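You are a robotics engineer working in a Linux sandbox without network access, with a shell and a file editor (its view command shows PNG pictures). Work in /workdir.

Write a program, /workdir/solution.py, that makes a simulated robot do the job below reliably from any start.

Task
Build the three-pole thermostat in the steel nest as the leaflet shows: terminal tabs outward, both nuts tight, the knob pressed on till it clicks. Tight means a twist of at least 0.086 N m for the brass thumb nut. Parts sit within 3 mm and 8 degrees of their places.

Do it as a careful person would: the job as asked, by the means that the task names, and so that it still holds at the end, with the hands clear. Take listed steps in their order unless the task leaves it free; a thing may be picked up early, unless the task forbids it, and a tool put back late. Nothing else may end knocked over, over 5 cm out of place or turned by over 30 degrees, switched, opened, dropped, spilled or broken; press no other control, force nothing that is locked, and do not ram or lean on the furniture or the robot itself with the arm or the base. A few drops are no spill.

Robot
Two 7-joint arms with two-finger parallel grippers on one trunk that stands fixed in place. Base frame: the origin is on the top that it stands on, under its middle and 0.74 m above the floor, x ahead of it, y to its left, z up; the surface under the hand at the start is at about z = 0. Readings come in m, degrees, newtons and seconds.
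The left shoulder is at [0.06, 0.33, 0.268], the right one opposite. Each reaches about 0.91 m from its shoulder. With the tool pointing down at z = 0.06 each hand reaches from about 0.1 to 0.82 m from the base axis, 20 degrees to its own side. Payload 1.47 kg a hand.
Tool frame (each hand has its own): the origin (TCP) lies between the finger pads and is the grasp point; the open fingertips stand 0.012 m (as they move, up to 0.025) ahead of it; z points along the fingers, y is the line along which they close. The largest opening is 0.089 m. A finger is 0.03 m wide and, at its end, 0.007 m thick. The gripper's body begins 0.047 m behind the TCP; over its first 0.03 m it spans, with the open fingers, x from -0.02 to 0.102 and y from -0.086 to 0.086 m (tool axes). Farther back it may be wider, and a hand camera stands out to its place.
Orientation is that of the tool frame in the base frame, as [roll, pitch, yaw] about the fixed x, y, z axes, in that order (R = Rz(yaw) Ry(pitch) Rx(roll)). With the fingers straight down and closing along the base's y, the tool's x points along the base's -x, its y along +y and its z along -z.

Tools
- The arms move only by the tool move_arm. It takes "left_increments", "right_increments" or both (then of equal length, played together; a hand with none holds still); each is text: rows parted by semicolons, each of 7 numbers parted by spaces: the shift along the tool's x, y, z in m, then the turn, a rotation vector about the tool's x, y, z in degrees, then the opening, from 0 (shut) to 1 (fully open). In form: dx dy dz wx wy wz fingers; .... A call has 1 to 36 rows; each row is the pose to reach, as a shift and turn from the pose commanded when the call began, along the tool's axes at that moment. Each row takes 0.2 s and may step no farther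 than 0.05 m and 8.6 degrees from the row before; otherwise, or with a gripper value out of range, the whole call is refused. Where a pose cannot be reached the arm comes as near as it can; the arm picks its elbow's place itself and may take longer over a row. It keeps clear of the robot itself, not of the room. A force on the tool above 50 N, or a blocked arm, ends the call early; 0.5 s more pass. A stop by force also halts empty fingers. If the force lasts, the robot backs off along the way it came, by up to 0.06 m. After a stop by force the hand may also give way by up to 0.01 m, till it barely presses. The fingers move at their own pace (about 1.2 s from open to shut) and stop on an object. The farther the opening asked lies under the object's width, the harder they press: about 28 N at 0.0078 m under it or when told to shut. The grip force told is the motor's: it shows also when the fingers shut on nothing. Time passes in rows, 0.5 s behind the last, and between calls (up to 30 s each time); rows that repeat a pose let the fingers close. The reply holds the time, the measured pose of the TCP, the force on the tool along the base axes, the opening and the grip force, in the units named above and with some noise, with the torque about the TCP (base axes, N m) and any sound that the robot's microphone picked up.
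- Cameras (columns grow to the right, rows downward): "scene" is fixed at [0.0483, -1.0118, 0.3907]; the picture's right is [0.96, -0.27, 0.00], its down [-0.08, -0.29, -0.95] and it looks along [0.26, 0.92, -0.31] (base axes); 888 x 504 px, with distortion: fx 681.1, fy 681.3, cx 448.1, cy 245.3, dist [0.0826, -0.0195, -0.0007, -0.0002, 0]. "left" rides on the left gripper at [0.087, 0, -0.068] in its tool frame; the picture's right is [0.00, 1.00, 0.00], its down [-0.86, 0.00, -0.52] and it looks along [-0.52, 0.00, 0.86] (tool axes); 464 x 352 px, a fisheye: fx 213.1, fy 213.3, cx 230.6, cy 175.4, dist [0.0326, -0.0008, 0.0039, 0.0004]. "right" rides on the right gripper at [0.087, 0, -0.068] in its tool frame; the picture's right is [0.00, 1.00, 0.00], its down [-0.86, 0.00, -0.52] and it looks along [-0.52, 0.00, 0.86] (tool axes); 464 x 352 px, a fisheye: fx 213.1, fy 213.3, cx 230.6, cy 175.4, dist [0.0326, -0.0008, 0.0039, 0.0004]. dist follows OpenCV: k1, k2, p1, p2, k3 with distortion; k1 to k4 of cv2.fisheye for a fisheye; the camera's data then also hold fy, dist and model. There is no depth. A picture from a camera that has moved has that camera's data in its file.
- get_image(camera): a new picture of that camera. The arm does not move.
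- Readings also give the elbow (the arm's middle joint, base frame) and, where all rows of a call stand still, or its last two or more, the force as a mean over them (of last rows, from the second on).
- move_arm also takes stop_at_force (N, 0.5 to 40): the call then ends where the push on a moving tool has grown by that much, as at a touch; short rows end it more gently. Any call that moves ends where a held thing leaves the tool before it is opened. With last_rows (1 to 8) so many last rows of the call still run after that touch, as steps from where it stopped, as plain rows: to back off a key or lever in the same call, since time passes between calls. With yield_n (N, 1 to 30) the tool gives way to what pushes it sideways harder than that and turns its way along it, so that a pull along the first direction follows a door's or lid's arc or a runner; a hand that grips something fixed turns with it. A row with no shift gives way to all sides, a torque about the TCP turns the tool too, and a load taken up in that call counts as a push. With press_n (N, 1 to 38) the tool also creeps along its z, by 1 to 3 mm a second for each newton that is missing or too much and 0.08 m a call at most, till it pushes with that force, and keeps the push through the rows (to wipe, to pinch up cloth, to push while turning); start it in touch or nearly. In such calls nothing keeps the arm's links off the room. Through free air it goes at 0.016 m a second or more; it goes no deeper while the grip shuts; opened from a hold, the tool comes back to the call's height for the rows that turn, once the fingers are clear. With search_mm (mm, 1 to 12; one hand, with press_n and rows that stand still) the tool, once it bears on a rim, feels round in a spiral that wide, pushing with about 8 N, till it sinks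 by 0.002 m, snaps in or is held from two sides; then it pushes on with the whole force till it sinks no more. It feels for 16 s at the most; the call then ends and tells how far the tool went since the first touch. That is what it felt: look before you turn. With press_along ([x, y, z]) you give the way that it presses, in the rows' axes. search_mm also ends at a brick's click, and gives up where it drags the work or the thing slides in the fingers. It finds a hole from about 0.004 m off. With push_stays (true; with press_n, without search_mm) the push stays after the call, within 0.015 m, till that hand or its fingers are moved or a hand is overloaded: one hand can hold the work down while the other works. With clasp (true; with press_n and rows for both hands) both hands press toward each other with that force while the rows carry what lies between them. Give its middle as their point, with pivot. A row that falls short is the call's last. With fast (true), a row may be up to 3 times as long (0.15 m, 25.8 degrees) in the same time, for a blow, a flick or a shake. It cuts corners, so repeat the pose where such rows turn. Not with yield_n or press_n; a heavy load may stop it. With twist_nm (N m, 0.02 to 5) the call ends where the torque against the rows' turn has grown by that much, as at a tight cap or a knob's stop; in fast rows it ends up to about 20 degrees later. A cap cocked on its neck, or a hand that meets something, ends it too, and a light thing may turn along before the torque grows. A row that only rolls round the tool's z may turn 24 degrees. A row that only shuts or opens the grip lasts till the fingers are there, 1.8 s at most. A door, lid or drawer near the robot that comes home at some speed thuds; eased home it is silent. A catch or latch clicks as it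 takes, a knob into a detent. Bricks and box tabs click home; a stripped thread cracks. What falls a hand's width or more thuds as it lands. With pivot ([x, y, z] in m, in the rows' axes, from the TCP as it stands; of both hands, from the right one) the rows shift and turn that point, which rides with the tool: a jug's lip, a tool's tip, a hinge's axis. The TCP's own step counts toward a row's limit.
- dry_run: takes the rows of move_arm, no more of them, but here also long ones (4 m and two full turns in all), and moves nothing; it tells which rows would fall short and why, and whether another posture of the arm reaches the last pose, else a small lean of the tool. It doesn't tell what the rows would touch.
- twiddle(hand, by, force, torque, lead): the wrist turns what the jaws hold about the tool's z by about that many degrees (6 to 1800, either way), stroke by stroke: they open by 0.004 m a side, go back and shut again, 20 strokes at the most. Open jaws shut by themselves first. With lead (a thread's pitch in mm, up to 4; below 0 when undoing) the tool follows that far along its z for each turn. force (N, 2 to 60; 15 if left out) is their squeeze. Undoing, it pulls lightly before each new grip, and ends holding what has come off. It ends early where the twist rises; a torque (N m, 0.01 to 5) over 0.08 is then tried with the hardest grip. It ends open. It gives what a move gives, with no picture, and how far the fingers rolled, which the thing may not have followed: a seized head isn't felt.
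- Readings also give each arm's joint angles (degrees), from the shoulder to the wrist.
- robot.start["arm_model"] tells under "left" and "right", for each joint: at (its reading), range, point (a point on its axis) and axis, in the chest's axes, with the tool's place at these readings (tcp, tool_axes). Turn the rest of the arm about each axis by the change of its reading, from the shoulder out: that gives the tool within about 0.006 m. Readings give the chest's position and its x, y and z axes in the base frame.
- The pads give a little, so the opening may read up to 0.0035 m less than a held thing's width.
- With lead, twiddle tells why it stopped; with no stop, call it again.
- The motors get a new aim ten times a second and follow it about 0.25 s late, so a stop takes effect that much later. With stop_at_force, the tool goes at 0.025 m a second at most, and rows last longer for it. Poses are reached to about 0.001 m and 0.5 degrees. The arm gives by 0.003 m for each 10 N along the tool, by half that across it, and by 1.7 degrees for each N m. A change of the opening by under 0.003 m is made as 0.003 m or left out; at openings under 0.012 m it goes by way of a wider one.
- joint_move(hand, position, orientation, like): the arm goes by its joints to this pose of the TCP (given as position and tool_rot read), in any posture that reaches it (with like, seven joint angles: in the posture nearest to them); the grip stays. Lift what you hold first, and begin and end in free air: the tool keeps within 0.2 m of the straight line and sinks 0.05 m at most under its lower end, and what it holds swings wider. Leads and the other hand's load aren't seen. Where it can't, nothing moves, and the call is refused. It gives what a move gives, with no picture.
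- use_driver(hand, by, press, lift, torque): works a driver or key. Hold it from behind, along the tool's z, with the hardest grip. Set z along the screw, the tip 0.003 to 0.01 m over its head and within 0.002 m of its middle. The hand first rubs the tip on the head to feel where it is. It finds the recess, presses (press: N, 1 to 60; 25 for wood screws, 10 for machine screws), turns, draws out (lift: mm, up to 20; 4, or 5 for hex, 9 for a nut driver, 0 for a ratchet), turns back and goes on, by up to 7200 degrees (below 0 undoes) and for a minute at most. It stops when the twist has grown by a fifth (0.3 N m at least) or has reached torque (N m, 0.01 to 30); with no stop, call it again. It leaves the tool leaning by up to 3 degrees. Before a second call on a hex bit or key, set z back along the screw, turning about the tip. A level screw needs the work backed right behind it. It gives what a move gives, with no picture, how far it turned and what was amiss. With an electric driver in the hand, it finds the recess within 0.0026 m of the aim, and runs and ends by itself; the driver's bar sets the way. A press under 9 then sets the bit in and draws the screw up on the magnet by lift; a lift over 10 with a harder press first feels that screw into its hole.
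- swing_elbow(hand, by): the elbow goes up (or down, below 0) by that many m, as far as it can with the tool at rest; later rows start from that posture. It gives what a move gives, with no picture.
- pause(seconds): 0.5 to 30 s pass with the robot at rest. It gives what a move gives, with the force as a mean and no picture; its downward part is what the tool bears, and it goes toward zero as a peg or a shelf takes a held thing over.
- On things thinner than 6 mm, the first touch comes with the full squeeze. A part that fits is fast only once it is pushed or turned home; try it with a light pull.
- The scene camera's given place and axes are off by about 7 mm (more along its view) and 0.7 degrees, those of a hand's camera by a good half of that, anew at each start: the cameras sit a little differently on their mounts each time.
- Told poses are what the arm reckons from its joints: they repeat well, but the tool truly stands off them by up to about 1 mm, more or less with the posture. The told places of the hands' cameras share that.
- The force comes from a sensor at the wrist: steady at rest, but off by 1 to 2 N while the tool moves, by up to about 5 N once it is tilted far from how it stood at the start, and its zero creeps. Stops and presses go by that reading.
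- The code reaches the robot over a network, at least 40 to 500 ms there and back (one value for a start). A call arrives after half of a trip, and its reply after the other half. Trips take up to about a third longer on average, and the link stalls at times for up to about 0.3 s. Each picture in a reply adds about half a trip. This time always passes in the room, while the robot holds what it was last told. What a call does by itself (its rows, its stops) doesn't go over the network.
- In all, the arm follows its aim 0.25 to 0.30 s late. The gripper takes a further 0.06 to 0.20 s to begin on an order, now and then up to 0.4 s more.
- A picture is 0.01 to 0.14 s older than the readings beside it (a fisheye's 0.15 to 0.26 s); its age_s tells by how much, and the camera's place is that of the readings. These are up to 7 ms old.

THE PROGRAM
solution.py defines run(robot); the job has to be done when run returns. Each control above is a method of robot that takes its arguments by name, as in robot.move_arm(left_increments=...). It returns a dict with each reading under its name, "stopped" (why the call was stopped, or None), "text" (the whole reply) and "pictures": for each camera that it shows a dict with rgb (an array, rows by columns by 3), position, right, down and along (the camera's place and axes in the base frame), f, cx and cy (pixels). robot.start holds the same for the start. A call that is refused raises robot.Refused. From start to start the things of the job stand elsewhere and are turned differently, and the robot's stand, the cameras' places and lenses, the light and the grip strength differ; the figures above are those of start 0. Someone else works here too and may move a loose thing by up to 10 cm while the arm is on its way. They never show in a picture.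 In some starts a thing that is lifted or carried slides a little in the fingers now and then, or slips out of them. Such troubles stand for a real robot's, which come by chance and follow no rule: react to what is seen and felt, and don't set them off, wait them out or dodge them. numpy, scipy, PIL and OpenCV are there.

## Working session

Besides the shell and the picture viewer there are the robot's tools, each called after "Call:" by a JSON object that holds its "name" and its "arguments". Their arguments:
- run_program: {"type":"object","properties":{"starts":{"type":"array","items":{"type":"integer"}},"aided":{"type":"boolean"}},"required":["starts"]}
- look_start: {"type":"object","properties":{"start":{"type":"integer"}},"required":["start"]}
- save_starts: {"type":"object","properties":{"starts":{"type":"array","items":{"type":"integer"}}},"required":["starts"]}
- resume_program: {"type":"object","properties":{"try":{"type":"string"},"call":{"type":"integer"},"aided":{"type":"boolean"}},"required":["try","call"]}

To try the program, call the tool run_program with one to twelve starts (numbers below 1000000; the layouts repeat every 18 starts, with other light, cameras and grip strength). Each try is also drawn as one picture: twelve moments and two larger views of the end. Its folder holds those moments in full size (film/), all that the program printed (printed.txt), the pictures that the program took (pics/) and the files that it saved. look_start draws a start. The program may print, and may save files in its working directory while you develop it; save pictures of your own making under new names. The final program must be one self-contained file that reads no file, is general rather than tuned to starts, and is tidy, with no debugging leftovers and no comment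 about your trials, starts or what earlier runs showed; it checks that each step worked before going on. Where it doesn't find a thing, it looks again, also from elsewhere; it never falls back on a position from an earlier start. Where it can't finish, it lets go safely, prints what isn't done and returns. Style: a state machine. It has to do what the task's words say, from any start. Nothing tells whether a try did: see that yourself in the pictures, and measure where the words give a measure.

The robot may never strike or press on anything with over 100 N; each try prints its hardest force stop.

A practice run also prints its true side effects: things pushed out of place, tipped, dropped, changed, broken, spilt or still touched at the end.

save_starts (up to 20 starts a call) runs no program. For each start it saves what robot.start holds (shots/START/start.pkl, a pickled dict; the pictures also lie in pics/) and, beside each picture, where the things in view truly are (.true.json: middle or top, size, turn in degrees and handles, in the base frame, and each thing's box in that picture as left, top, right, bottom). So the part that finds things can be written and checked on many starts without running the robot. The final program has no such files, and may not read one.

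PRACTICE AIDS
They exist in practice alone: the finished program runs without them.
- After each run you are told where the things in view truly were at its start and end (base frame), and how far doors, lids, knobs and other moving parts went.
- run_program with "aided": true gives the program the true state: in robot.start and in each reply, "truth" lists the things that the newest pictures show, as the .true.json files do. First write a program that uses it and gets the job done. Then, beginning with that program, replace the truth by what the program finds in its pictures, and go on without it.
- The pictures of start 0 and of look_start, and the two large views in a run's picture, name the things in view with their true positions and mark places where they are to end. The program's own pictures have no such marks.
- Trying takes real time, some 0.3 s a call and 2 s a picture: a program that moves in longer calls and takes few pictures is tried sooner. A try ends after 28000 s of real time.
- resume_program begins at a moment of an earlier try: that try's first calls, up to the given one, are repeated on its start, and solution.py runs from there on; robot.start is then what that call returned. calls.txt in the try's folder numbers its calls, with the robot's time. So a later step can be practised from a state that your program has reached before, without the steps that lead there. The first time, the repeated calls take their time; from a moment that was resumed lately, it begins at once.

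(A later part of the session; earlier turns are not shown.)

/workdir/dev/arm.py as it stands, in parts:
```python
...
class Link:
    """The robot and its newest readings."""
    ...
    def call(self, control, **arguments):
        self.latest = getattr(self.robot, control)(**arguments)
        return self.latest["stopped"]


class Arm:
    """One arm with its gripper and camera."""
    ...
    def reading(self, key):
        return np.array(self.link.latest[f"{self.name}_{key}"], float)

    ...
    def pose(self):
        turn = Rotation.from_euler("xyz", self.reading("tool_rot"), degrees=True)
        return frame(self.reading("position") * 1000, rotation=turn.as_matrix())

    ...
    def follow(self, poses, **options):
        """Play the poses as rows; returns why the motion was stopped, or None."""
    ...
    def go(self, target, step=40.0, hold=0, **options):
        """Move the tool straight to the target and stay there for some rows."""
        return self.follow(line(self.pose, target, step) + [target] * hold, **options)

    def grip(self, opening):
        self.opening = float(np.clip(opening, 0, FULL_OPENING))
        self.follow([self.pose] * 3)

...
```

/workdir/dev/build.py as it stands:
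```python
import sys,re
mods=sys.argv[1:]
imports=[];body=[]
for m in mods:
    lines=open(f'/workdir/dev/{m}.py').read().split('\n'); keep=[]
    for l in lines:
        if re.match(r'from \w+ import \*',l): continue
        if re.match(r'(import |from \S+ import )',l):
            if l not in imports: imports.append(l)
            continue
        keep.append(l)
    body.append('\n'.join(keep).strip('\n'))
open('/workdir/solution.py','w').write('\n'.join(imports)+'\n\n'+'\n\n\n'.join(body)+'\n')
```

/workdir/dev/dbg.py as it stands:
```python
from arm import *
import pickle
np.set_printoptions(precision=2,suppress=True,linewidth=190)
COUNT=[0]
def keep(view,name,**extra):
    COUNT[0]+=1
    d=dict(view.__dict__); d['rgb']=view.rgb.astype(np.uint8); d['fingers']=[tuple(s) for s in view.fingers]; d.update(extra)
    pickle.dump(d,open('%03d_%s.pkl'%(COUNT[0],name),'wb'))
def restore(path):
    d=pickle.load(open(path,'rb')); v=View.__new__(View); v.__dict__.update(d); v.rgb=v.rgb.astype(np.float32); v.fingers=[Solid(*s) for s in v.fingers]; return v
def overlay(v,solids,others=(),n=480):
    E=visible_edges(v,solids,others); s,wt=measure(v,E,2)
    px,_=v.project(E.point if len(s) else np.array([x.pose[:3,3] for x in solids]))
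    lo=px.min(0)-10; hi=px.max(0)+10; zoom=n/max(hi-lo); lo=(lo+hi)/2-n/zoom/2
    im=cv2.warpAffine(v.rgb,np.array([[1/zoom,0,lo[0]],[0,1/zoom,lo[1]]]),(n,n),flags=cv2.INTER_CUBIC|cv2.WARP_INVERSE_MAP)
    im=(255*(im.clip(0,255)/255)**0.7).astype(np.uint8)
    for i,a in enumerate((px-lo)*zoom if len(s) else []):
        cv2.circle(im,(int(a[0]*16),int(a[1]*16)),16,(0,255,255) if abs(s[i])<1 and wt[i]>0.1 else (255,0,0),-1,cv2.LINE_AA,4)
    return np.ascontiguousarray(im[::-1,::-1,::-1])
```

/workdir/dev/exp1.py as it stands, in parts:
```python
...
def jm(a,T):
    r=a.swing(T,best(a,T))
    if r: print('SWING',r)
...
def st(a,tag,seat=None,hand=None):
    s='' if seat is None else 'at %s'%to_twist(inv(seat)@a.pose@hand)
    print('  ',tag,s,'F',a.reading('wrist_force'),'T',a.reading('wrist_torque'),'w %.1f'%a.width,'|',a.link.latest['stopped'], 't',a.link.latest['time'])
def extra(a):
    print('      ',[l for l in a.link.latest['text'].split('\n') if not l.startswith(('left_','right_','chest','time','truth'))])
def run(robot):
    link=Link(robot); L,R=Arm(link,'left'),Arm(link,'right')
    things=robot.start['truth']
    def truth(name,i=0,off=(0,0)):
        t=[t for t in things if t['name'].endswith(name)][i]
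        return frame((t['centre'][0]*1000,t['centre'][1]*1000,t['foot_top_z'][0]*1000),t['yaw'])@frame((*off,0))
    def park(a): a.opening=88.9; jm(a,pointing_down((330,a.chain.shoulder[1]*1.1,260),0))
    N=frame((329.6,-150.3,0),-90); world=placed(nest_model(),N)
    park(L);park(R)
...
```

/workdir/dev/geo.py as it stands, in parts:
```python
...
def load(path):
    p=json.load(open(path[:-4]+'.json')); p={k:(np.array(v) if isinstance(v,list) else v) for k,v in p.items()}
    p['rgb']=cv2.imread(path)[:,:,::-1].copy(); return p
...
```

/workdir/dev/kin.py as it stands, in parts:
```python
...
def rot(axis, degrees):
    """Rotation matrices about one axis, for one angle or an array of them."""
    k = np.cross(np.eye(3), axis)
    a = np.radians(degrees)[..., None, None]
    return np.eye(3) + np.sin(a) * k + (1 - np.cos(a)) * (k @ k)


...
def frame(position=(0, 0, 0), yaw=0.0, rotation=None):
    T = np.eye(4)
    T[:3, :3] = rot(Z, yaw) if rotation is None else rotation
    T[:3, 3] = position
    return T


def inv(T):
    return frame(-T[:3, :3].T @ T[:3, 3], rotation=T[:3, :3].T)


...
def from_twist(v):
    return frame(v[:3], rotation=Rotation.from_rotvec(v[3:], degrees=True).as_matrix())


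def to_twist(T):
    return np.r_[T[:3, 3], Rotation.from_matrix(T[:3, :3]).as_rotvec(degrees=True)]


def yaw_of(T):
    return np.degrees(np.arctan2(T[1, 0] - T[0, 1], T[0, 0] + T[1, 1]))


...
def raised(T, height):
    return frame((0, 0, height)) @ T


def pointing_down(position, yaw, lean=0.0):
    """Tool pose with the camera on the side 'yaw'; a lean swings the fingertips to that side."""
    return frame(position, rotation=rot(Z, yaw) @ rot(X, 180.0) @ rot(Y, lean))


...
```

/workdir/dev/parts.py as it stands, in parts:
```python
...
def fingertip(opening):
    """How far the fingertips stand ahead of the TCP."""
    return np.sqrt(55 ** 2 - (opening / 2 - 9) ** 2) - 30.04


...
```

```bash
cd /workdir; sed -e 's/the force on the tool changed.*got/FORCE/' -e "s/'stops so far[^']*'//" -e "s/\"[a-z]* joints allow[^\"]*\"//" -e 's/  */ /g' runs/007_start0/printed.txt | cut -c1-210 | head -150
```

```text
cal right [ 0.64 -1.81 -1.27 0.01 0.14 -0.07] 0.9959183673469387 490
cal left [ 3.42 0.58 5.93 -0.01 0.13 -0.01] 0.9943502824858758 531
body pre [-0.99 -0.27 -0.02 0.06 0.04 -0.37] q 0.94 467
 grip F [-0.7 0.4 1. ] T [-0.1 0. -0.05] w 54.0 | None t 51.8
 hand [-0.56 -0.23 -0.26 0.15 0.24 0.11] q 0.92 559 fix [ 0.53 0.29 0.63 -0.24 0.11 0.14] q 0.96 253
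 hand [-0.62 -0.21 -0.19 0.17 0.25 0.09] q 0.89 539 fix [ 0.22 0.17 0.5 -0.15 0.12 0.14] q 0.94 243
 hover at [-0.21 -0.49 9.77 -0.06 0.11 -0.1 ] F [-0.1 0. -1.7] T [ 0. -0.03 0. ] w 54.0 | None t 67.0
 down at [-0.43 0.04 0.37 0.43 -0.09 -0.1 ] F [ 0.2 -0.1 -1.7] T [0.02 0.02 0. ] w 54.0 | stopped in row 8 (left hand): FORCE t 69.8
 open at [-0.58 -0.11 0.07 0.34 0.01 -0.1 ] F [0.2 0. 0. ] T [0. 0.02 0. ] w 64.0 | None t 71.6
 done [-0.68 -0.17 -0.39 -0.19 0.35 -0.26] q 0.93 592
terminal pre [ 0.65 0.39 0.03 -0.01 0. 2.96] q 0.83 54
 grip F [-0.2 -0.1 0.1] T [ 0.03 -0.03 0. ] w 10.0 | None t 86.0
 hand [-0.34 0.02 -0.07 -0. 1.29 -0.01] q 0.71 17 fix [ 0.16 -0.09 -1.01 0.11 -0.15 -0.23] q 0.92 426
 hand [-0.66 -0.1 -0.03 -0. 0.34 0.02] q 0.56 10 fix [ 0.33 0.21 -0.63 0.05 -0.19 -0.13] q 0.92 395
 hover at [ 0.22 -0.41 9.9 -0.1 0.23 -0.26] F [-0.3 -0.1 -0.2] T [ 0.02 -0.05 0. ] w 10.0 | None t 97.4
 down at [ 0.32 -0.2 6.7 -0.1 0.23 -0.26] F [-0.1 0.1 -0.1] T [-0.02 -0.04 0. ] w 10.0 | stopped in row 4 (left hand): FORCE t 99.2
 search at [-0.86 -0.17 0.02 0.2 0.33 0.24] F [0.5 0.2 1.4] T [ 0.01 -0.07 -0.02] w 10.0 | stopped in row 3 (left hand): it sank and bears again, or is held from two sides; the commanded pose is now the measure
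 [, 'the left tool went since the first touch: [-0.0001, 0.0013, -0.0065]', 'stopped in row 3 (left hand): it sank and bears again, or is held from two sides; the commanded pose is now the measured one']
 open at [-0.66 -0.17 0.02 0.2 0.33 0.24] F [-0.2 0.1 0.4] T [-0.01 -0.03 -0.01] w 12.7 | None t 104.5
 done [-0.04 -0.11 0.44 1.29 -0.2 1. ] q 0.88 42
terminal pre [-1.09 0.07 0.03 0.01 0.01 -1.75] q 0.73 49
 grip F [-0.5 0. 0.2] T [ 0.01 -0.08 0. ] w 10.0 | None t 120.7
 hand [ 0.05 -0. -0.05 -0.01 0.36 0.04] q 0.65 22 fix [ 0.11 -0.4 -0.52 -0.03 -0.18 -0.09] q 0.91 394
 hand [ 0.07 -0.03 -0.03 -0. 0.21 0.01] q 0.73 19 fix [ 0.22 -0.2 -0.32 0.07 -0.13 -0.13] q 0.85 356
 hover at [-0.23 0.33 9.25 0.12 -0.3 0.13] F [ 0. 0. -0.3] T [0. 0. 0.] w 10.0 | None t 135.2
 down at [-0.25 -0.17 5.79 0.22 0.2 -0.37] F [0.6 0.3 0. ] T [-0.03 -0.04 0. ] w 10.0 | stopped in row 5 (left hand): FORCE t 137.1
 search at [ 0.63 -0.23 -0.1 -0.28 0.1 0.23] F [0.1 0.5 0.9] T [-0.03 0. 0. ] w 10.0 | stopped in row 3 (left hand): it sank and bears again, or is held from two sides; the commanded pose is now the measured on
 [, 'the left tool went since the first touch: [-0.0001, 0.0014, -0.0061]', 'stopped in row 3 (left hand): it sank and bears again, or is held from two sides; the commanded pose is now the measured one']
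 open at [ 0.36 -0.33 -0.21 -0.28 0.2 0.23] F [0.2 0.4 0.1] T [-0.05 0.02 0. ] w 12.7 | None t 142.1
 done [-0.09 0.51 0.59 -0.6 -0.1 -0.94] q 0.77 36
terminal pre [ 0.58 -0.08 0.05 -0. -0. 3.23] q 0.83 63
 grip F [-0.2 -0.5 0. ] T [ 0.07 -0.02 0. ] w 10.0 | None t 155.8
 hand [-0.62 -0.46 -0.13 0.1 1.7 -0.15] q 0.76 35 fix [-0.12 -0.21 0.03 0.11 -0.04 -0.13] q 0.87 209
 hand [-0.59 -0.07 -0.17 -0.07 1.65 0.1 ] q 0.85 47 fix [-0.3 -0.19 -0.23 0.15 -0.06 -0.27] q 0.82 183
 hover at [-1.14 0.28 9.32 0.14 -0.31 0.15] F [-0.4 0.2 0. ] T [-0.01 -0.06 0. ] w 10.0 | None t 167.0
 down at [-0.15 0.18 0.09 -0.16 -0.11 0.06] F [-0.6 -1. 0.7] T [-0.03 -0.08 0. ] w 10.0 | stopped in row 8 (left hand): FORCE t 169.8
 open at [-0.85 0.37 0.09 -0.16 -0.11 0.06] F [-0.7 0. 0.1] T [ 0.01 -0.11 0.01] w 12.7 | None t 171.7
 done [-0.06 0.7 0.92 -0.13 -0.43 1.33] q 0.79 48
terminal pre [-1.29 -0.25 0.03 0. 0.01 -1.25] q 0.76 58
 grip F [-0.3 0.1 0.4] T [-0.03 -0.05 0. ] w 10.0 | None t 187.5
 hand [-0.44 0.27 -0.12 0.02 1.11 0.11] q 0.87 48 fix [ 0.05 -0.23 -0.16 0.04 0.02 -0.17] q 0.79 173
 hand [-0.34 0.29 -0.15 -0. 0.86 0.06] q 0.84 46 fix [-0.1 -0.1 -0.26 0.1 -0.04 -0.22] q 0.87 158
 hover at [ 0.31 -1.49 9.95 -0.15 -0.25 0.17] F [-0.2 0.1 0. ] T [-0.01 -0.03 0. ] w 10.0 | None t 202.1
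 down at [-0.02 -1.63 6.91 -0.05 0.25 0.17] F [-0.2 -0.3 0.3] T [ 0. -0.06 0. ] w 10.0 | stopped in row 4 (left hand): FORCE t 203.8
 search at [ 0.25 -0.26 -0.2 0.05 1.05 0.07] F [-0.2 0.3 1. ] T [0.03 0.02 0. ] w 10.0 | stopped in row 3 (left hand): it sank and bears again, or is held from two sides; the commanded pose is now the measured 
 [, 'the left tool went since the first touch: [-0.0017, 0.0018, -0.0073]', 'stopped in row 3 (left hand): it sank and bears again, or is held from two sides; the commanded pose is now the measured one']
 open at [ 0.05 -0.36 -0.2 0.05 1.05 0.07] F [0.1 0. 0.3] T [0. 0.02 0. ] w 12.7 | None t 213.4
 done [-0.09 0.17 -0.36 -0.14 -0.12 -0.71] q 0.82 42
terminal pre [ 0.23 0.47 0.06 -0.01 -0. 2.92] q 0.83 59
 grip F [-0.4 0. 0.4] T [ 0. -0.06 0. ] w 10.0 | None t 227.2
 hand [-0.25 -0.08 -0.03 -0. 1.54 0.04] q 0.69 18 fix [-0.2 -0.08 -0.58 0.11 -0.1 -0.46] q 0.83 210
 hand [ 0.05 -0.1 -0. -0.01 0.97 0.03] q 0.76 16 fix [-0.13 0.05 -0.17 0.1 -0.02 -0.3 ] q 0.78 174
 hover at [-0.25 -0.82 9.52 -0.37 0.13 -0.04] F [-0.2 -0.1 -0.1] T [ 0.02 -0.04 0. ] w 10.0 | None t 238.4
 down at [ 0.62 0.41 5.12 0.13 0.04 -0.05] F [-0.1 -0.1 0.4] T [ 0.01 -0.02 0. ] w 10.0 | stopped in row 6 (left hand): FORCE t 240.6
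 search at [ 1.04 1.66 3.36 0.84 -2.16 0.05] F [-4.2 -0.8 7.8] T [-0.12 0.05 -0.05] w 10.0 | None t 258.3
 [, 'the left tool went since the first touch: [0.0006, 0.0009, -0.0017]']
 open at [ 1.01 1.46 3.56 0.84 -2.26 -0.05] F [-0.3 0.1 0.1] T [-0.01 -0.05 0. ] w 13.2 | None t 260.6
 done [ 0.09 0.9 -1.18 -0.61 -0.1 1.55] q 0.78 38
terminal pre [-0.66 -0.75 0.01 -0. 0. -1.36] q 0.70 51
 grip F [-0.2 0.1 0.1] T [-0.02 -0.04 0. ] w 10.0 | None t 276.8
 hand [-0.58 0.26 -0.07 0.01 1.51 -0.01] q 0.83 19 fix [ 0.8 0.62 -0.2 0.02 0. -0.3 ] q 0.78 203
 hand [-0.2 -0.32 -0.05 -0. 0.72 -0.01] q 0.75 15 fix [ 0.94 0.77 0.19 0.05 -0.11 -0.07] q 0.77 188
 hover at [ 1.5 0.71 10.21 -0.2 -0.06 -0.02] F [-0.1 0.2 -0.3] T [-0.02 -0.03 0. ] w 10.0 | None t 291.3
 down at [ 1. 0.94 4.91 -0.3 -0.06 0.08] F [ 0.4 -0.1 -0.2] T [-0.02 -0.11 0. ] w 10.0 | stopped in row 6 (left hand): FORCE t 293.5
 search at [ 1.58 0.73 1.61 -1.99 3.64 -0.28] F [ 0.4 -6.9 9.1] T [-0.33 -0.03 0.05] w 10.0 | None t 311.1
 [, 'the left tool went since the first touch: [-0.0014, 0.0039, -0.0023]']
 open at [ 1.52 0.36 1.82 -2.1 3.74 -0.17] F [-0.1 0. 0. ] T [ 0. -0.03 0. ] w 13.2 | None t 313.5
 done [ 0.03 1.45 1.52 -1.01 0.48 0.25] q 0.90 47
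bridge pre [ 0.3 -0.04 0.02 0.01 -0.01 0.66] q 0.81 114
 grip F [-0.1 -0.1 0.1] T [ 0.02 -0.03 0. ] w 13.9 | None t 327.2
 hand [-0.6 -0.82 0.12 0.21 0.16 -0.35] q 0.76 50 fix [-0.31 -0.59 -0.36 0.13 -0.07 -0.26] q 0.84 219
 hand [-0.45 -0.31 -0.01 0.07 0.5 -0.17] q 0.62 25 fix [-0.25 -0.45 -0.12 0.15 -0.09 -0.21] q 0.87 225
 hover at [ 0.76 -0.56 9.54 -0.32 -0.14 -0.11] F [-0.3 0. 0. ] T [ 0.01 -0.07 0.01] w 13.9 | None t 338.5
 down at [ 0.24 0.06 5.44 0.18 -0.24 -0.11] F [0. 0.1 0.3] T [ 0. -0.04 0. ] w 13.9 | stopped in row 5 (left hand): FORCE t 340.6
 search at [ 0.02 0.46 -0.45 1.28 -2.14 -0.49] F [-0.1 -0.3 0.8] T [-0.03 -0.06 0. ] w 13.9 | stopped in row 3 (left hand): it sank and bears again, or is held from two sides; the commanded pose is now the meas
 [, 'the left tool went since the first touch: [-0.0009, 0.0028, 0.0]', 'stopped in row 3 (left hand): it sank and bears again, or is held from two sides; the commanded pose is now the measured one']
 open at [ 0.12 0.38 -0.55 1.18 -2.14 -0.49] F [-0.2 0.3 0.2] T [-0.04 -0.04 0. ] w 16.8 | None t 354.2
 done [ 0.09 0.05 -0.07 -0.44 0.06 -0.6 ] q 0.56 49
bridge pre [-0.23 -0.17 -0.09 -0. -0. 0.14] q 0.90 104
 grip F [-0.3 0. 0.2] T [ 0.01 -0.05 0. ] w 13.9 | None t 367.6
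 hand [ 0.39 0.04 -0.09 -0.07 -0.33 0.1 ] q 0.73 24 fix [ 0.17 -0.53 -0.29 0.06 0.02 -0.17] q 0.80 186
 hand [ 0.24 -0.09 -0.06 -0.03 -0.32 0.08] q 0.71 20 fix [-0.35 -0.38 -0.14 0.07 -0.02 -0.15] q 0.80 171
 hover at [0.25 0.58 9.66 0.55 0.22 0.26] F [-0.7 0.1 0. ] T [-0.01 -0.12 0. ] w 13.9 | None t 378.9
 down at [-0.14 0.09 5.76 0.06 0.21 0.06] F [-0.6 0.2 -0.3] T [ 0.06 -0.07 0. ] w 13.9 | stopped in row 5 (left hand): FORCE t 380.9
 search at [-0.36 -0.61 -0.4 0.16 0.61 -0.04] F [-0.5 0.3 0.7] T [ 0. -0.07 0. ] w 13.9 | stopped in row 3 (left hand): it sank and bears again, or is held from two sides; the commanded pose is now the measured
 [, 'the left tool went since the first touch: [-0.0007, 0.0003, -0.0064]', 'stopped in row 3 (left hand): it sank and bears again, or is held from two sides; the commanded pose is now the measured one']
 open at [-0.26 -0.5 -0.5 0.16 0.61 -0.04] F [-0.4 0.2 0.3] T [-0.02 -0.07 0. ] w 16.8 | None t 386.2
 done [ 0.03 -0. -0.85 -0.65 0.22 0.4 ] q 0.53 47
bridge pre [ 0.97 -0.04 0.02 0.01 -0.02 0.19] q 0.74 114
 grip F [-0.3 0.3 0.2] T [-0.04 -0.07 0. ] w 13.9 | None t 399.5
 hand [-0.66 -0.09 -0.11 -0.05 1.8 0.23] q 0.79 64 fix [-0.06 -0.25 -0. 0.11 -0.05 -0.34] q 0.49 110
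 hand [-0.83 -0.16 -0.01 -0.05 1.99 0.29] q 0.71 55 fix [-0.26 -0.2 0.09 -0.02 -0.08 -0.37] q 0.61 129
 hover at [-0.63 0.2 9.17 -0.28 -0.34 -0.18] F [-0.3 0. -0.1] T [ 0. -0.05 0.01] w 13.9 | None t 410.3
 down at [-1.09 0.6 6.26 -0.18 -0.14 -0.08] F [ 0. -0.2 0.3] T [ 0.06 -0.04 0. ] w 13.9 | stopped in row 4 (left hand): FORCE t 412.1
 search at [-0.21 0.45 -0.23 1.83 -1.43 -0.42] F [ 3.9 -5.4 6.7] T [-0.22 -0.18 0.05] w 13.9 | None t 430.4
 [, 'the left tool went since the first touch: [-0.0017, 0.0015, -0.0002]']
 open at [-0.21 0.45 -0.23 1.83 -1.43 -0.42] F [-0.3 0.4 0.2] T [-0.05 -0.05 0. ] w 16.8 | None t 432.7
 done [0.06 0.24 0.3 0.03 0.62 0.61] q 0.74 84
yoke pre [-0.49 0.84 -0.12 -0. 0.07 0.2 ] q 1.00 265
 grip F [-0.4 -0.4 -0.2] T [ 0.05 -0.08 -0.01] w 24.0 | None t 450.7
 hand [-0.1 -0.46 0.02 0. 0.1 0.02] q 0.87 200 fix [-1.93 -0.24 -0.05 0.09 0. 0.07] q 0.90 124
 hand [-0.07 -0.49 -0.04 -0.01 0.14 0.01] q 0.87 190 fix [-1.52 0. -0.15 0.05 -0. 0.05] q 0.90 122
 hover at [-0.14 -0.07 35.48 -0.09 -0.01 0.1 ] F [-0.4 -0.6 -0.9] T [ 0.09 -0.07 0. ] w 24.0 | None t 464.2
 down at [ 0.12 0.18 -0.43 0.31 -0.21 -0. ] F [-0.5 -0.5 0.3] T [ 0.07 -0.07 0. ] w 24.0 | stopped in row 25 (right hand): FORCE t 470.5
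 open at [ 0.12 0.18 -0.43 0.31 -0.21 -0. ] F [-0.5 -0.4 -0.2] T [ 0.06 -0.08 0. ] w 32.4 | None t 472.4
 done [-0.2 0.01 -0.14 -0.23 0. 0.04] q 0.98 221
capsule pre [-0.39 1.98 0.39 -0.05 0.04 -0.8 ] q 0.67 350
 grip F [-0.3 -0.3 -0.2] T [ 0.04 -0.05 -0.01] w 32.4 | None t 487.6
 hand [ 0.47 -0.41 0.45 0.03 0.68 -0.59] q 0.82 434 fix [-0.03 -0.79 -0.5 0.1 0. -0.19] q 0.62 75
 hand [ 0.54 -0.38 0.34 0.07 0.7 -0.54] q 0.82 438 fix [-0.05 -1.13 -0.35 0.07 -0.02 -0.09] q 0.56 72
 hover at [-0.81 0.06 6.38 0.2 0.04 0.19] F [-0.3 -0.5 -0.5] T [ 0.08 -0.05 0. ] w 32.4 | None t 500.2
 down at [-0.06 0.17 -0.12 -0.29 0.14 -0.3 ] F [-0.5 -0.4 -0.3] T [ 0.06 -0.11 0. ] w 32.4 | stopped in row 6 (right hand): FORCE t 502.6
 open at [-0.06 0.17 -0.12 -0.29 0.14 -0.3 ] F [-0.6 -0.5 -0.4] T [ 0.08 -0.1 0. ] w 37.9 | None t 504.5
 done [ 0.02 0.03 -0.39 -0.09 -0.93 0.55] q 0.85 423
bracket pre [-0.09 -0.83 -0.27 -0.02 0.06 -0.33] q 0.99 241
 grip F [-0.5 -0.7 -0.2] T [ 0.1 -0.09 -0.01] w 40.0 | None t 520.1
 hand [ 0.35 0.53 0.1 0.13 -0.47 0.12] q 0.88 202 fix [ 2.08 -1.01 0.01 -0.05 0.01 0.08] q 0.53 20
 hand [ 0.51 0.56 -0.01 0.12 -0.47 0.18] q 0.88 202 fix [ 0.63 -0.73 -0.09 0.01 -0. 0.28] q 0.44 19
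 hover at [ 0.52 0.27 13.74 -0.11 0.08 -0.32] F [-0.8 -0.2 -1.3] T [ 0.02 -0.14 0. ] w 40.0 | None t 532.1
 down at [ 0.47 0.28 11.94 -0.11 -0.02 -0.32] F [-0.5 -0.4 0.1] T [ 0.01 -0.12 0. ] w 40.0 | stopped in row 3 (right hand): FORCE t 533.7
 search at [-1.43 -0.99 0.83 0.09 -0.22 -0.32] F [-0.4 -1.1 0.9] T [ 0.08 -0.06 -0.02] w 40.0 | stopped in row 3 (right hand): it sank and bears again, or is held from two sides; the commanded pose is now the m
 [, 'the right tool went since the first touch: [-0.0015, 0.0019, -0.0111]', 'stopped in row 3 (right hand): it sank and bears again, or is held from two sides; the commanded pose is now the measured one']
 open at [-1.53 -0.89 0.73 0.09 -0.22 -0.32] F [-0.4 -0.6 -0.2] T [ 0.07 -0.07 0. ] w 48.4 | None t 540.5
 done [-0.93 -1.06 0.97 -0.33 0.49 -0.35] q 0.84 170
nut pre [-0.07 -0.36 -0. -0. -0. -0. ] q 0.90 57
 grip F [-2. 1. 5.5] T [ 0.17 -0.05 0.01] w 15.6 | None t 555.0
 hand [-0.07 -0.79 0.04 0.01 -0.96 -0. ] q 0.95 38 fix [-0.27 -0.81 0.09 -0.01 -0.01 -0.49] q 0.72 50
 hand [-0.12 -0.75 0.13 0. -0.42 -0. ] q 0.86 36 fix [-1.13 -0.79 -0.16 0.01 0.01 -0.31] q 0.72 56
 hover at [-0.28 -0.72 11.91 -0.26 -0.11 -0.13] F [-0.4 -0.4 -0.3] T [ 0.06 -0.07 0. ] w 15.6 | None t 567.1
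 down at [-0.47 -0.41 9.21 -0.26 -0.11 -0.13] F [-0.2 -0.4 0. ] T [ 0.06 -0.05 0. ] w 15.6 | stopped in row 4 (right hand): FORCE t 568.9
 twiddle at [ -0.42 -0.22 5.01 -0.02 0.22 -80.93] F [-0.2 -0.1 -0.1] T [ 0.01 -0.04 0. ] w 24.8 | None t 635.2
 [, 'fingers rolled: 980.0', 'strokes: 6']
 twiddle at [ -0.07 0.02 2.62 0.15 1.09 -81.52] F [-0.3 -0.1 -0.2] T [ 0.02 -0.06 0. ] w 24.8 | None t 695.6
 [, 'fingers rolled: 900.0', 'strokes: 6']
 twiddle at [ 0.16 -0.37 1.62 0.12 1. -6.82] F [-0.3 -0.3 -0.5] T [ 0.05 -0.05 -0.01] w 24.4 | the twist at the wrist rose to the torque asked for t 731.1
 [, 'fingers rolled: 309.0', 'strokes: 4', 'stopped: the twist at the wrist rose to the torque asked for']
 open at [ 0.16 -0.37 1.62 0.12 1. -6.82] F [-0.2 -0.4 -0.4] T [ 0.06 -0.04 -0.01] w 24.4 | None t 732.8
 done [ 0.07 0.01 -0.61 0.13 0.02 -0. ] q 0.91 43
nut pre [ 0.4 0.9 -0. 0. -0. -0. ] q 0.89 56
 grip F [-0.2 -0.1 -0.4] T [ 0.02 -0.04 -0.01] w 14.9 | None t 747.8
 hand [ 0.51 0.28 0.14 0. -1.01 -0.01] q 1.00 40 fix [-0.14 -0.79 0.69 -0.06 0.02 -1.36] q 0.80 138
 hand [ 0.18 0.29 0.14 -0. -0.37 -0.01] q 0.98 40 fix [ 0.56 -0.76 1.31 -0.05 0.02 -1.01] q 0.88 150
 hover at [-0.26 -0.67 12.06 -0.2 0.03 -0.02] F [-0.1 -0.1 -0.6] T [ 0.01 -0.03 0. ] w 14.9 | None t 759.8
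 down at [-0.55 -0.15 4.16 -0. 0.03 -0.02] F [-0.4 -0.2 -0.2] T [ 0.04 -0.12 -0.01] w 14.9 | stopped in row 7 (right hand): FORCE t 762.2
 twiddle at [ -1.28 0.39 3.16 0.01 0.4 -70.72] F [-0.3 0.1 -0.3] T [-0.01 -0.05 0. ] w 24.0 | None t 823.0
 [, 'fingers rolled: 970.0', 'strokes: 6']
 twiddle at [ -1.72 0.62 1.07 -0.09 0.99 -71.32] F [-0.4 -0.2 -0.1] T [ 0.04 -0.06 -0.01] w 24.0 | None t 883.1
 [, 'fingers rolled: 900.0', 'strokes: 6']
 twiddle at [-1.67 -0.54 -0.03 0.09 1.06 41.58] F [-0.5 -0.1 -0.4] T [ 0.02 -0.08 -0.01] w 24.0 | the twist at the wrist rose to the torque asked for t 919.4
 [, 'fingers rolled: 297.0', 'strokes: 4', 'stopped: the twist at the wrist rose to the torque asked for']
```

View /workdir/runs/007_start0/film.png

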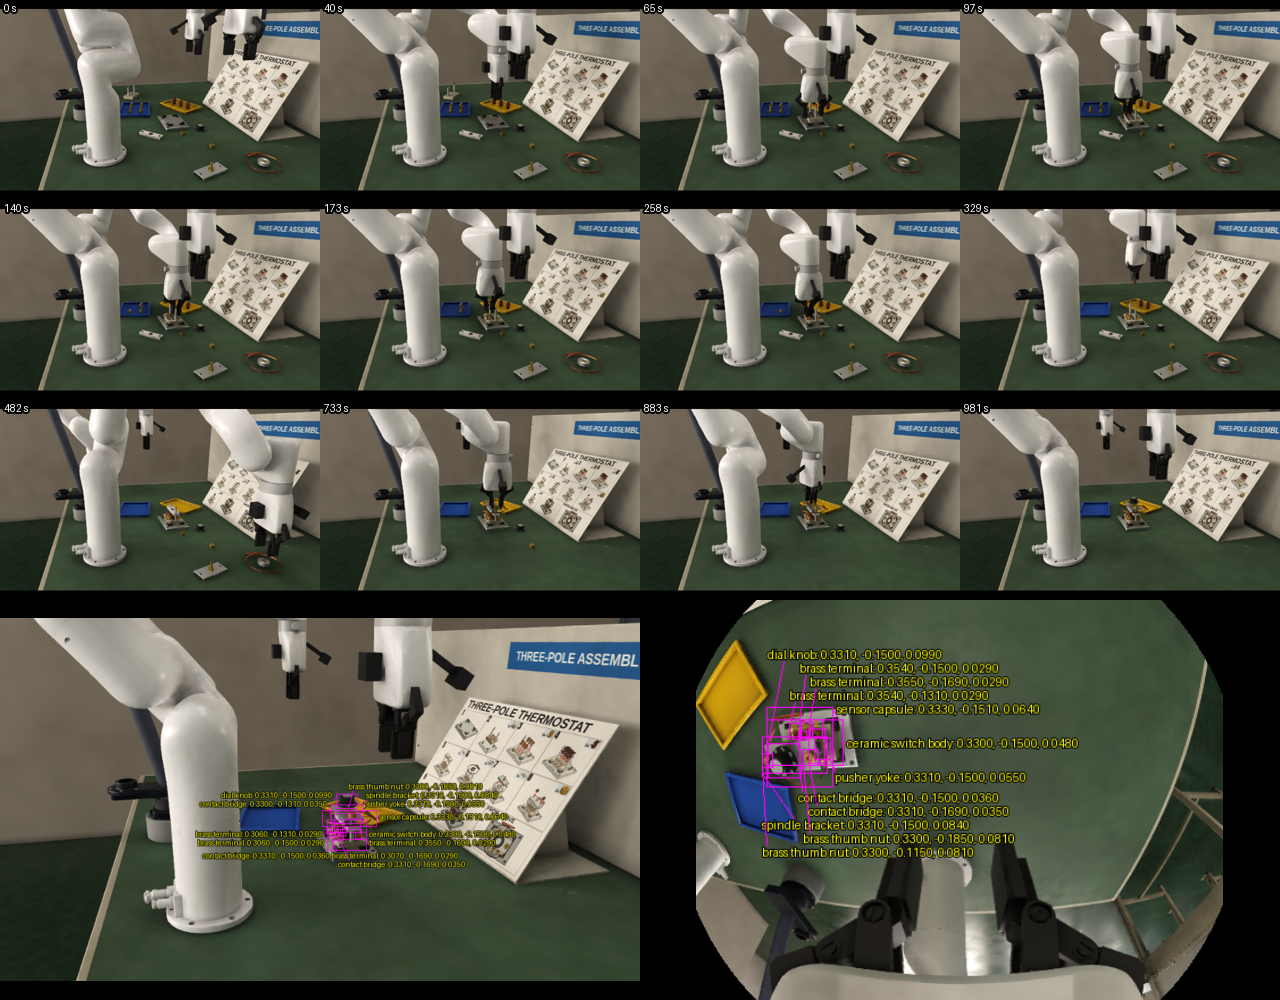

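```bash
cd /workdir; head -5 runs/007_start0/calls.txt | cut -c1-300; grep -n -i -E "stop|force" runs/007_start0/calls.txt | grep -v stop_at | cut -c1-200 | head; tail -22 runs/007_start0/calls.txt | cut -c1-160; grep -n -E "^ *(26[0-9]|27[0-9]|28[0-9]) " runs/007_start0/calls.txt | cut -c1-140; grep -o "stops so far[^']*" runs/007_start0/printed.txt | uniq -c; ls runs/007_start0 | tr '\n' ' '
```

```text
1 3.8 s joint_move
2 8.0 s joint_move
3 10.0 s joint_move
4 11.9 s move_arm
5 13.5 s move_arm
307 924.6 s move_arm
308 926.9 s joint_move
309 929.1 s move_arm
310 929.6 s get_image
311 931.0 s move_arm
312 932.5 s move_arm
313 934.9 s move_arm
314 936.5 s move_arm
315 940.3 s move_arm
316 942.0 s move_arm
317 942.4 s get_image
318 944.4 s move_arm
319 944.9 s get_image
320 946.9 s move_arm
321 950.0 s move_arm
322 967.7 s move_arm
323 970.7 s move_arm
324 973.6 s move_arm
325 975.2 s move_arm
326 975.7 s get_image
327 977.3 s move_arm
328 980.9 s joint_move
260:260 533.7 s move_arm
261:261 538.7 s move_arm
262:262 540.5 s move_arm
263:263 542.2 s move_arm
264:264 542.7 s get_image
265:265 544.2 s move_arm
266:266 547.0 s joint_move
267:267 549.3 s move_arm
268:268 549.7 s get_image
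269:269 551.4 s move_arm
270:270 552.8 s move_arm
271:271 555.0 s move_arm
272:272 556.7 s move_arm
273:273 560.5 s move_arm
274:274 562.1 s move_arm
275:275 562.6 s get_image
276:276 564.6 s move_arm
277:277 565.1 s get_image
278:278 567.1 s move_arm
279:279 568.9 s move_arm
280:280 635.2 s twiddle
281:281 695.6 s twiddle
282:282 731.1 s twiddle
283:283 732.8 s move_arm
284:284 734.4 s move_arm
285:285 734.9 s get_image
286:286 736.3 s move_arm
287:287 739.9 s joint_move
288:288 742.1 s move_arm
289:289 742.6 s get_image
      8 stops so far: 1, the hardest at 50 N
001_cal.pkl 002_cal.pkl 003_cal.pkl 004_cal.pkl 005_cal.pkl 006_cal.pkl 007_body_pre.pkl 008_body_hover.pkl 009_body_hover.pkl 010_body_done.pkl 011_terminal_pre.pkl 012_terminal_hover.pkl 013_terminal_hover.pkl 014_terminal_done.pkl 015_terminal_pre.pkl 016_terminal_hover.pkl 017_terminal_hover.pkl 018_terminal_done.pkl 019_terminal_pre.pkl 020_terminal_hover.pkl 021_terminal_hover.pkl 022_terminal_done.pkl 023_terminal_pre.pkl 024_terminal_hover.pkl 025_terminal_hover.pkl 026_terminal_done.pkl 027_terminal_pre.pkl 028_terminal_hover.pkl 029_terminal_hover.pkl 030_terminal_done.pkl 031_terminal_pre.pkl 032_terminal_hover.pkl 033_terminal_hover.pkl 034_terminal_done.pkl 035_bridge_pre.pkl 036_bridge_hover.pkl 037_bridge_hover.pkl 038_bridge_done.pkl 039_bridge_pre.pkl 040_bridge_hover.pkl 041_bridge_hover.pkl 042_bridge_done.pkl 043_bridge_pre.pkl 044_bridge_hover.pkl 045_bridge_hover.pkl 046_bridge_done.pkl 047_yoke_pre.pkl 048_yoke_hover.pkl 049_yoke_hover.pkl 050_yoke_done.pkl 051_capsule_pre.pkl 052_capsule_hover.pkl 053_capsule_hover.pkl 054_capsule_done.pkl 055_bracket_pre.pkl 056_bracket_hover.pkl 057_bracket_hover.pkl 058_bracket_done.pkl 059_nut_pre.pkl 060_nut_hover.pkl 061_nut_hover.pkl 062_nut_done.pkl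 063_nut_pre.pkl 064_nut_hover.pkl 065_nut_hover.pkl 066_nut_done.pkl 067_knob_pre.pkl 068_knob_hover.pkl 069_knob_hover.pkl 070_knob_done.pkl calls.txt film film.png pics printed.txt solution.py 
```

```bash
cd /workdir/dev; python - <<'E'
s=open('exp1.py').read()
head=s[:s.index('def run(robot):')]
head+='''
def resume(robot,n=0,cal=None):
    old=pickle.load(open(f'/workdir/shots/{n}/start.pkl','rb')); now=robot.start
    class Fake: start=old
    link=Link(Fake); arms=Arm(link,'left'),Arm(link,'right'); link.robot=robot; link.latest=now
    for a,c in zip(arms,cal or ([3.42,0.58,5.93,-0.01,0.13,-0.01],[0.64,-1.81,-1.27,0.01,0.14,-0.07])):
        a.mount=a.mount@from_twist(np.array(c)); a.opening=min(88.9,a.width) if a.reading('finger_force')<10 else 0
    return link,*arms
'''
open('exph.py','w').write(head)
E
cat > exp2.py <<'E'
def run(robot):
    link,L,R=resume(robot)
    a=R; a.grip(0)
    T=pointing_down((330.7,-150.3,108.5+fingertip(0)),0)
    jm(a,raised(T,40)); a.go(raised(T,4),hold=2)
    a.go(raised(T,-3),step=1,stop_at_force=2); print(a.pose[:3,3]-T[:3,3]); st(a,'touch')
    for k in range(9):
        a.go(raised(a.pose,-2),step=1,hold=2); print(a.pose[:3,3]-T[:3,3]); st(a,'push'); extra(a)
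        if a.reading('wrist_force')[2]>44 or link.latest['stopped']: break
    a.go(raised(T,4),hold=2)
    a.go(raised(T,-15),step=1,stop_at_force=2); print(a.pose[:3,3]-T[:3,3]); st(a,'touch')
    a.go(raised(T,30)); a.grip(26)
    T=pointing_down((330.4,-185,79+fingertip(16)),0)
    a.go(raised(T,60)); a.go(raised(T,15),hold=2); a.go(T,step=3,stop_at_force=4); st(a,'nut'); print(a.pose[:3,3]-T[:3,3]); a.grip(0); st(a,'grip')
    for k in range(10):
        a.go(a.pose@frame(yaw=-1.0),hold=3); st(a,'undo %.1f'%yaw_of(a.pose@frame(rotation=rot(X,180.))))
    a.grip(26); st(a,'open'); a.go(raised(a.pose,60))
E
python build.py kin vis parts arm dbg exph exp2
```

```text
(no output)
```

Call:
{"name": "resume_program", "arguments": {"try": "007_start0", "call": 328}}

```text
start 0: the program ran to its end; ended at 1042 s after 33 calls; force stops 1, the hardest at 50 N; side effects: none; picture: runs/008_start0/film.png
truly, at the start (base frame, m): ceramic switch body middle [0.222, 0.233, 0.036], turned -124.0 degrees; brass terminal middle [0.195, 0.076, 0.013], turned -107.0 degrees; brass terminal middle [0.185, 0.032, 0.013], turned -102.0 degrees; brass terminal middle [0.176, -0.011, 0.013], turned -97.0 degrees; brass terminal middle [0.24, 0.065, 0.013], turned -107.0 degrees; brass terminal middle [0.23, 0.022, 0.013], turned -102.0 degrees; brass terminal middle [0.221, -0.021, 0.013], turned -97.0 degrees; contact bridge middle [0.404, 0.064, 0.02], turned -59.0 degrees; contact bridge middle [0.425, 0.025, 0.02], turned -63.0 degrees; contact bridge middle [0.445, -0.013, 0.02], turned -67.0 degrees; pusher yoke middle [0.222, -0.238, 0.005], turned 136.0 degrees; sensor capsule middle [0.492, -0.486, 0.008], turned -2.0 degrees; spindle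 bracket middle [0.331, -0.487, 0.016], turned -163.0 degrees; brass thumb nut middle [0.334, -0.254, 0.005], turned 84.0 degrees; brass thumb nut middle [0.395, -0.363, 0.005], turned 162.0 degrees; dial knob middle [0.413, -0.23, 0.01], turned 33.0 degrees
truly, at the end (base frame, m): ceramic switch body middle [0.33, -0.15, 0.048], turned 90.0 degrees; brass terminal middle [0.306, -0.131, 0.029], turned -89.0 degrees; brass terminal middle [0.354, -0.13, 0.029], turned 90.0 degrees; brass terminal middle [0.307, -0.169, 0.029], turned -90.0 degrees; brass terminal middle [0.355, -0.168, 0.029], turned 91.0 degrees; brass terminal middle [0.306, -0.15, 0.029], turned -90.0 degrees; brass terminal middle [0.354, -0.149, 0.029], turned 90.0 degrees; contact bridge middle [0.331, -0.149, 0.036], turned -89.0 degrees; contact bridge middle [0.331, -0.169, 0.035], turned -90.0 degrees; contact bridge middle [0.33, -0.131, 0.035], turned -89.0 degrees; pusher yoke middle [0.331, -0.15, 0.055], turned -89.0 degrees; sensor capsule middle [0.333, -0.15, 0.064], turned -89.0 degrees; spindle bracket middle [0.331, -0.15, 0.084], turned -90.0 degrees; brass thumb nut middle [0.33, -0.185, 0.081], turned -66.0 degrees; brass thumb nut middle [0.33, -0.115, 0.081], turned 63.0 degrees; dial knob middle [0.331, -0.15, 0.097], turned -58.0 degrees
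far: 1, the hardest at 50 N']
[ 1.1   0.6  -0.62]
   push  F [-9.7 -4.6 22.6] T [-0.11  0.27  0.01] w 0.0 | None t 999.0
       ["right joints allow a turn about the tool's z of: [190.0, -260.0]", 'stops so far: 1, the hardest at 50 N']
[ 0.8   0.8  -0.72]
   push  F [-10.5  -6.4  26.7] T [-0.16  0.24  0.  ] w 0.0 | None t 1000.8
       ["right joints allow a turn about the tool's z of: [190.0, -250.0]", 'stops so far: 1, the hardest at 50 N']
[ 1.1   0.9  -0.72]
   push  F [-12.   -8.3  31.4] T [-0.2   0.36  0.01] w 0.0 | None t 1002.9
       ["right joints allow a turn about the tool's z of: [190.0, -250.0]", 'stops so far: 1, the hardest at 50 N']
[ 1.2   1.   -0.92]
   push  F [-13.6  -9.2  35.7] T [-0.25  0.41  0.  ] w 0.0 | None t 1004.9
       ["right joints allow a turn about the tool's z of: [190.0, -250.0]", 'stops so far: 1, the hardest at 50 N']
[ 1.1   1.   -1.82]
   push  F [-14.5 -10.4  38.6] T [-0.24  0.5   0.01] w 0.0 | None t 1007.0
       ["right joints allow a turn about the tool's z of: [150.0, -250.0]", 'heard: snap', 'stops so far: 1, the hardest at 50 N']
[ 0.1   0.9  -1.62]
   touch  F [-0.4  0.1  0.5] T [ 0.02 -0.11 -0.01] w 0.0 | stopped in row 3 (right hand): the force on the tool changed by as much as was asked; the commanded pose now lies on the row's line, as far along as the tool got t 1010.2
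   nut  F [-0.9  0.2  1.2] T [ 0.05 -0.12  0.  ] w 26.0 | stopped in row 2 (right hand): the force on the tool changed by as much as was asked; the commanded pose now lies on the row's line, as far along as the tool got t 1018.0
[ 1.1   0.   19.75]
   grip  F [-0.4 -0.1 -0.1] T [ 0.01 -0.07 -0.01] w 0.0 | None t 1020.0
   undo 0.9  F [-0.6  0.  -0.1] T [ 0.02 -0.1  -0.01] w 0.0 | None t 1021.9
   undo 1.9  F [-0.7  0.2 -0.1] T [-0.01 -0.11 -0.01] w 0.0 | None t 1023.8
   undo 2.9  F [-0.6  0.1 -0.1] T [-0.01 -0.09  0.  ] w 0.0 | None t 1025.6
   undo 3.9  F [-0.7  0.1  0. ] T [ 0.   -0.11  0.  ] w 0.0 | None t 1027.4
   undo 4.9  F [-0.8  0.   0. ] T [ 0.01 -0.11  0.  ] w 0.0 | None t 1029.2
   undo 5.9  F [-0.5 -0.1 -0.3] T [ 0.02 -0.06  0.01] w 0.0 | None t 1031.0
   undo 6.9  F [-0.4 -0.1 -0.4] T [ 0.02 -0.06  0.  ] w 0.0 | None t 1032.8
   undo 7.9  F [-0.6  0.1 -0.3] T [-0.01 -0.1   0.  ] w 0.0 | None t 1034.6
   undo 8.9  F [-0.7  0.  -0.3] T [ 0.   -0.1  -0.01] w 0.0 | None t 1036.4
   undo 9.9  F [-0.3 -0.1 -0.3] T [ 0.02 -0.04 -0.01] w 0.0 | None t 1038.3
   open  F [-0.2 -2.6  0.5] T [ 0.   -0.1  -0.02] w 26.0 | None t 1040.5
```

```bash
cd /workdir/dev; grep -E " (97\.4|104\.5|338\.5|924\.6|532\.1) s" ../runs/007_start0/calls.txt; cat > exp2.py <<'E'
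def run(robot):
    link,L,R=resume(robot)
    a=R; a.grip(26)
    for y in (-185,-115):
        T=pointing_down((330.4,y,79+fingertip(16)),90)
        jm(a,raised(T,50)); a.go(raised(T,15),hold=2); a.go(T,step=3,stop_at_force=4); print(a.pose[:3,3]-T[:3,3]); a.grip(0); st(a,'grip')
        out=[]
        for k in range(12):
            a.go(a.pose@frame(yaw=-0.6),hold=3); out.append('%.1f:%.2f'%(yaw_of(a.pose@frame(rotation=rot(X,180.))),a.reading('wrist_torque')[2]))
        print(out)
        a.grip(24); link.call('twiddle',hand=a.name,by=360,lead=0.8,torque=0.14); st(a,'tw'); extra(a)
        a.go(T,hold=2); a.grip(0); out=[]
        for k in range(12):
            a.go(a.pose@frame(yaw=-0.6),hold=3); out.append('%.1f:%.2f'%(yaw_of(a.pose@frame(rotation=rot(X,180.))),a.reading('wrist_torque')[2]))
        print(out)
        a.grip(26); a.go(raised(a.pose,60))
E
python build.py kin vis parts arm dbg exph exp2
```

```text
52 97.4 s move_arm
55 104.5 s move_arm
165 338.5 s move_arm
259 532.1 s move_arm
307 924.6 s move_arm
```

Call:
{"name": "resume_program", "arguments": {"try": "007_start0", "call": 307}}

```text
start 0: the program ran to its end; ended at 1077 s after 69 calls; force stops 1, the hardest at 50 N; side effects: none; picture: runs/009_start0/film.png
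truly, at the start (base frame, m): ceramic switch body middle [0.222, 0.233, 0.036], turned -124.0 degrees; brass terminal middle [0.195, 0.076, 0.013], turned -107.0 degrees; brass terminal middle [0.185, 0.032, 0.013], turned -102.0 degrees; brass terminal middle [0.176, -0.011, 0.013], turned -97.0 degrees; brass terminal middle [0.24, 0.065, 0.013], turned -107.0 degrees; brass terminal middle [0.23, 0.022, 0.013], turned -102.0 degrees; brass terminal middle [0.221, -0.021, 0.013], turned -97.0 degrees; contact bridge middle [0.404, 0.064, 0.02], turned -59.0 degrees; contact bridge middle [0.425, 0.025, 0.02], turned -63.0 degrees; contact bridge middle [0.445, -0.013, 0.02], turned -67.0 degrees; pusher yoke middle [0.222, -0.238, 0.005], turned 136.0 degrees; sensor capsule middle [0.492, -0.486, 0.008], turned -2.0 degrees; spindle bracket middle [0.331, -0.487, 0.016], turned -163.0 degrees; brass thumb nut middle [0.334, -0.254, 0.005], turned 84.0 degrees; brass thumb nut middle [0.395, -0.363, 0.005], turned 162.0 degrees; dial knob middle [0.413, -0.23, 0.01], turned 33.0 degrees
truly, at the end (base frame, m): ceramic switch body middle [0.33, -0.15, 0.048], turned 90.0 degrees; brass terminal middle [0.306, -0.132, 0.029], turned -89.0 degrees; brass terminal middle [0.354, -0.131, 0.029], turned 90.0 degrees; brass terminal middle [0.307, -0.17, 0.029], turned -90.0 degrees; brass terminal middle [0.355, -0.169, 0.029], turned 90.0 degrees; brass terminal middle [0.306, -0.151, 0.029], turned -90.0 degrees; brass terminal middle [0.354, -0.15, 0.029], turned 90.0 degrees; contact bridge middle [0.331, -0.15, 0.036], turned -90.0 degrees; contact bridge middle [0.331, -0.169, 0.035], turned -90.0 degrees; contact bridge middle [0.33, -0.132, 0.035],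 turned -89.0 degrees; pusher yoke middle [0.331, -0.151, 0.055], turned -89.0 degrees; sensor capsule middle [0.333, -0.151, 0.064], turned -89.0 degrees; spindle bracket middle [0.331, -0.15, 0.084], turned -90.0 degrees; brass thumb nut middle [0.33, -0.185, 0.081], turned -63.0 degrees; brass thumb nut middle [0.33, -0.115, 0.081], turned 70.0 degrees; dial knob middle [0.413, -0.23, 0.01], turned 33.0 degrees
[ 0.1  -0.2   0.25]
   grip  F [-3.   0.8  0.6] T [ 0.04 -0.02  0.01] w 14.9 | None t 936.2
['90.7:-0.03', '91.2:-0.05', '91.6:-0.06', '92.5:-0.09', '92.9:-0.07', '93.6:-0.09', '94.0:-0.09', '94.9:-0.03', '95.3:-0.07', '96.0:-0.08', '96.4:-0.07', '97.0:-0.07']
   tw  F [-0.4 -0.3 -0.3] T [ 0.05 -0.06 -0.01] w 24.0 | the twist at the wrist rose to the torque asked for t 972.4
       ['stops so far: 1, the hardest at 50 N', 'fingers rolled: 2.0', 'strokes: 2', 'stopped: the twist at the wrist rose to the torque asked for']
['90.6:-0.11', '91.2:-0.13', '91.8:-0.12', '92.1:-0.10', '93.1:-0.09', '93.4:-0.09', '94.3:-0.10', '94.8:-0.08', '95.4:-0.09', '95.8:-0.09', '96.9:-0.10', '97.3:-0.08']
[ 0.2  -0.1   0.35]
   grip  F [-2.6  0.5 -0.1] T [-0.02 -0.11 -0.03] w 15.1 | None t 1009.2
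['90.3:-0.12', '90.9:-0.11', '91.5:-0.11', '91.9:-0.10', '92.9:-0.12', '93.2:-0.10', '93.8:-0.09', '94.4:-0.10', '95.1:-0.09', '95.8:-0.08', '96.2:-0.09', '97.0:-0.08']
   tw  F [-0.3  0.1 -0.1] T [-0.01 -0.05  0.  ] w 24.0 | the twist at the wrist rose to the torque asked for t 1046.2
       ['stops so far: 1, the hardest at 50 N', 'fingers rolled: 1.0', 'strokes: 2', 'stopped: the twist at the wrist rose to the torque asked for']
['90.3:-0.12', '91.1:-0.12', '91.4:-0.11', '92.4:-0.09', '92.8:-0.08', '93.4:-0.11', '94.0:-0.10', '94.6:-0.10', '95.2:-0.11', '95.6:-0.10', '96.7:-0.09', '97.1:-0.07']
```

```bash
cd /workdir/dev; cat > exp2.py <<'E'
def run(robot):
    link,L,R=resume(robot)
    if link.latest['time']>900:
        a=R; a.grip(26)
        T=pointing_down((330.4,-185,79+fingertip(16)),90)
        jm(a,raised(T,50)); a.go(raised(T,15),hold=2); a.go(T,step=3,stop_at_force=4)
        for t in (0.16,0.2,0.26,0.35,0.5):
            link.call('twiddle',hand=a.name,by=90,lead=0.8,torque=t); print(t,a.reading('wrist_torque')); extra(a)
        return
    a=L; z0=a.pose[2,3]-9.9
    a.follow([a.pose]*3,press_n=8,search_mm=3); a.go(raised(a.pose,3),hold=2)
    for k in range(2):
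        a.go(frame(a.reading('wrist_force')*(0.15,0.15,0))@a.pose,hold=2)
    C=a.pose; C[2,3]=z0; print('centre',C[:3,3],a.reading('wrist_force'))
    for mode in ('press','yield','yield2'):
        out=[]
        for off in ((0,0),(.7,0),(-.7,0),(0,.7),(0,-.7),(1.3,0),(0,1.3),(-1,-1),(0,-2)):
            T=C@frame((*off,0))
            a.go(raised(a.pose,z0+9-a.pose[2,3])); a.go(raised(T,8.5),hold=2); h=to_twist(inv(C)@a.pose); t=link.latest['time']
            if mode=='press': a.follow([a.pose]*8,press_n=8)
            if mode=='yield': a.follow([a.pose]*8,press_n=8,yield_n=1)
            if mode=='yield2': a.go(raised(T,-1.5),step=1,hold=2,yield_n=1.5,stop_at_force=8)
            e=to_twist(inv(C)@a.pose)
            print(mode,h[:2],'->',e[:3].round(1),e[3:].round(1),a.reading('wrist_force'),'%.0fs'%(link.latest['time']-t),(link.latest['stopped'] or '')[30:70])
E
python build.py kin vis parts arm dbg exph exp2
```

```text
(no output)
```

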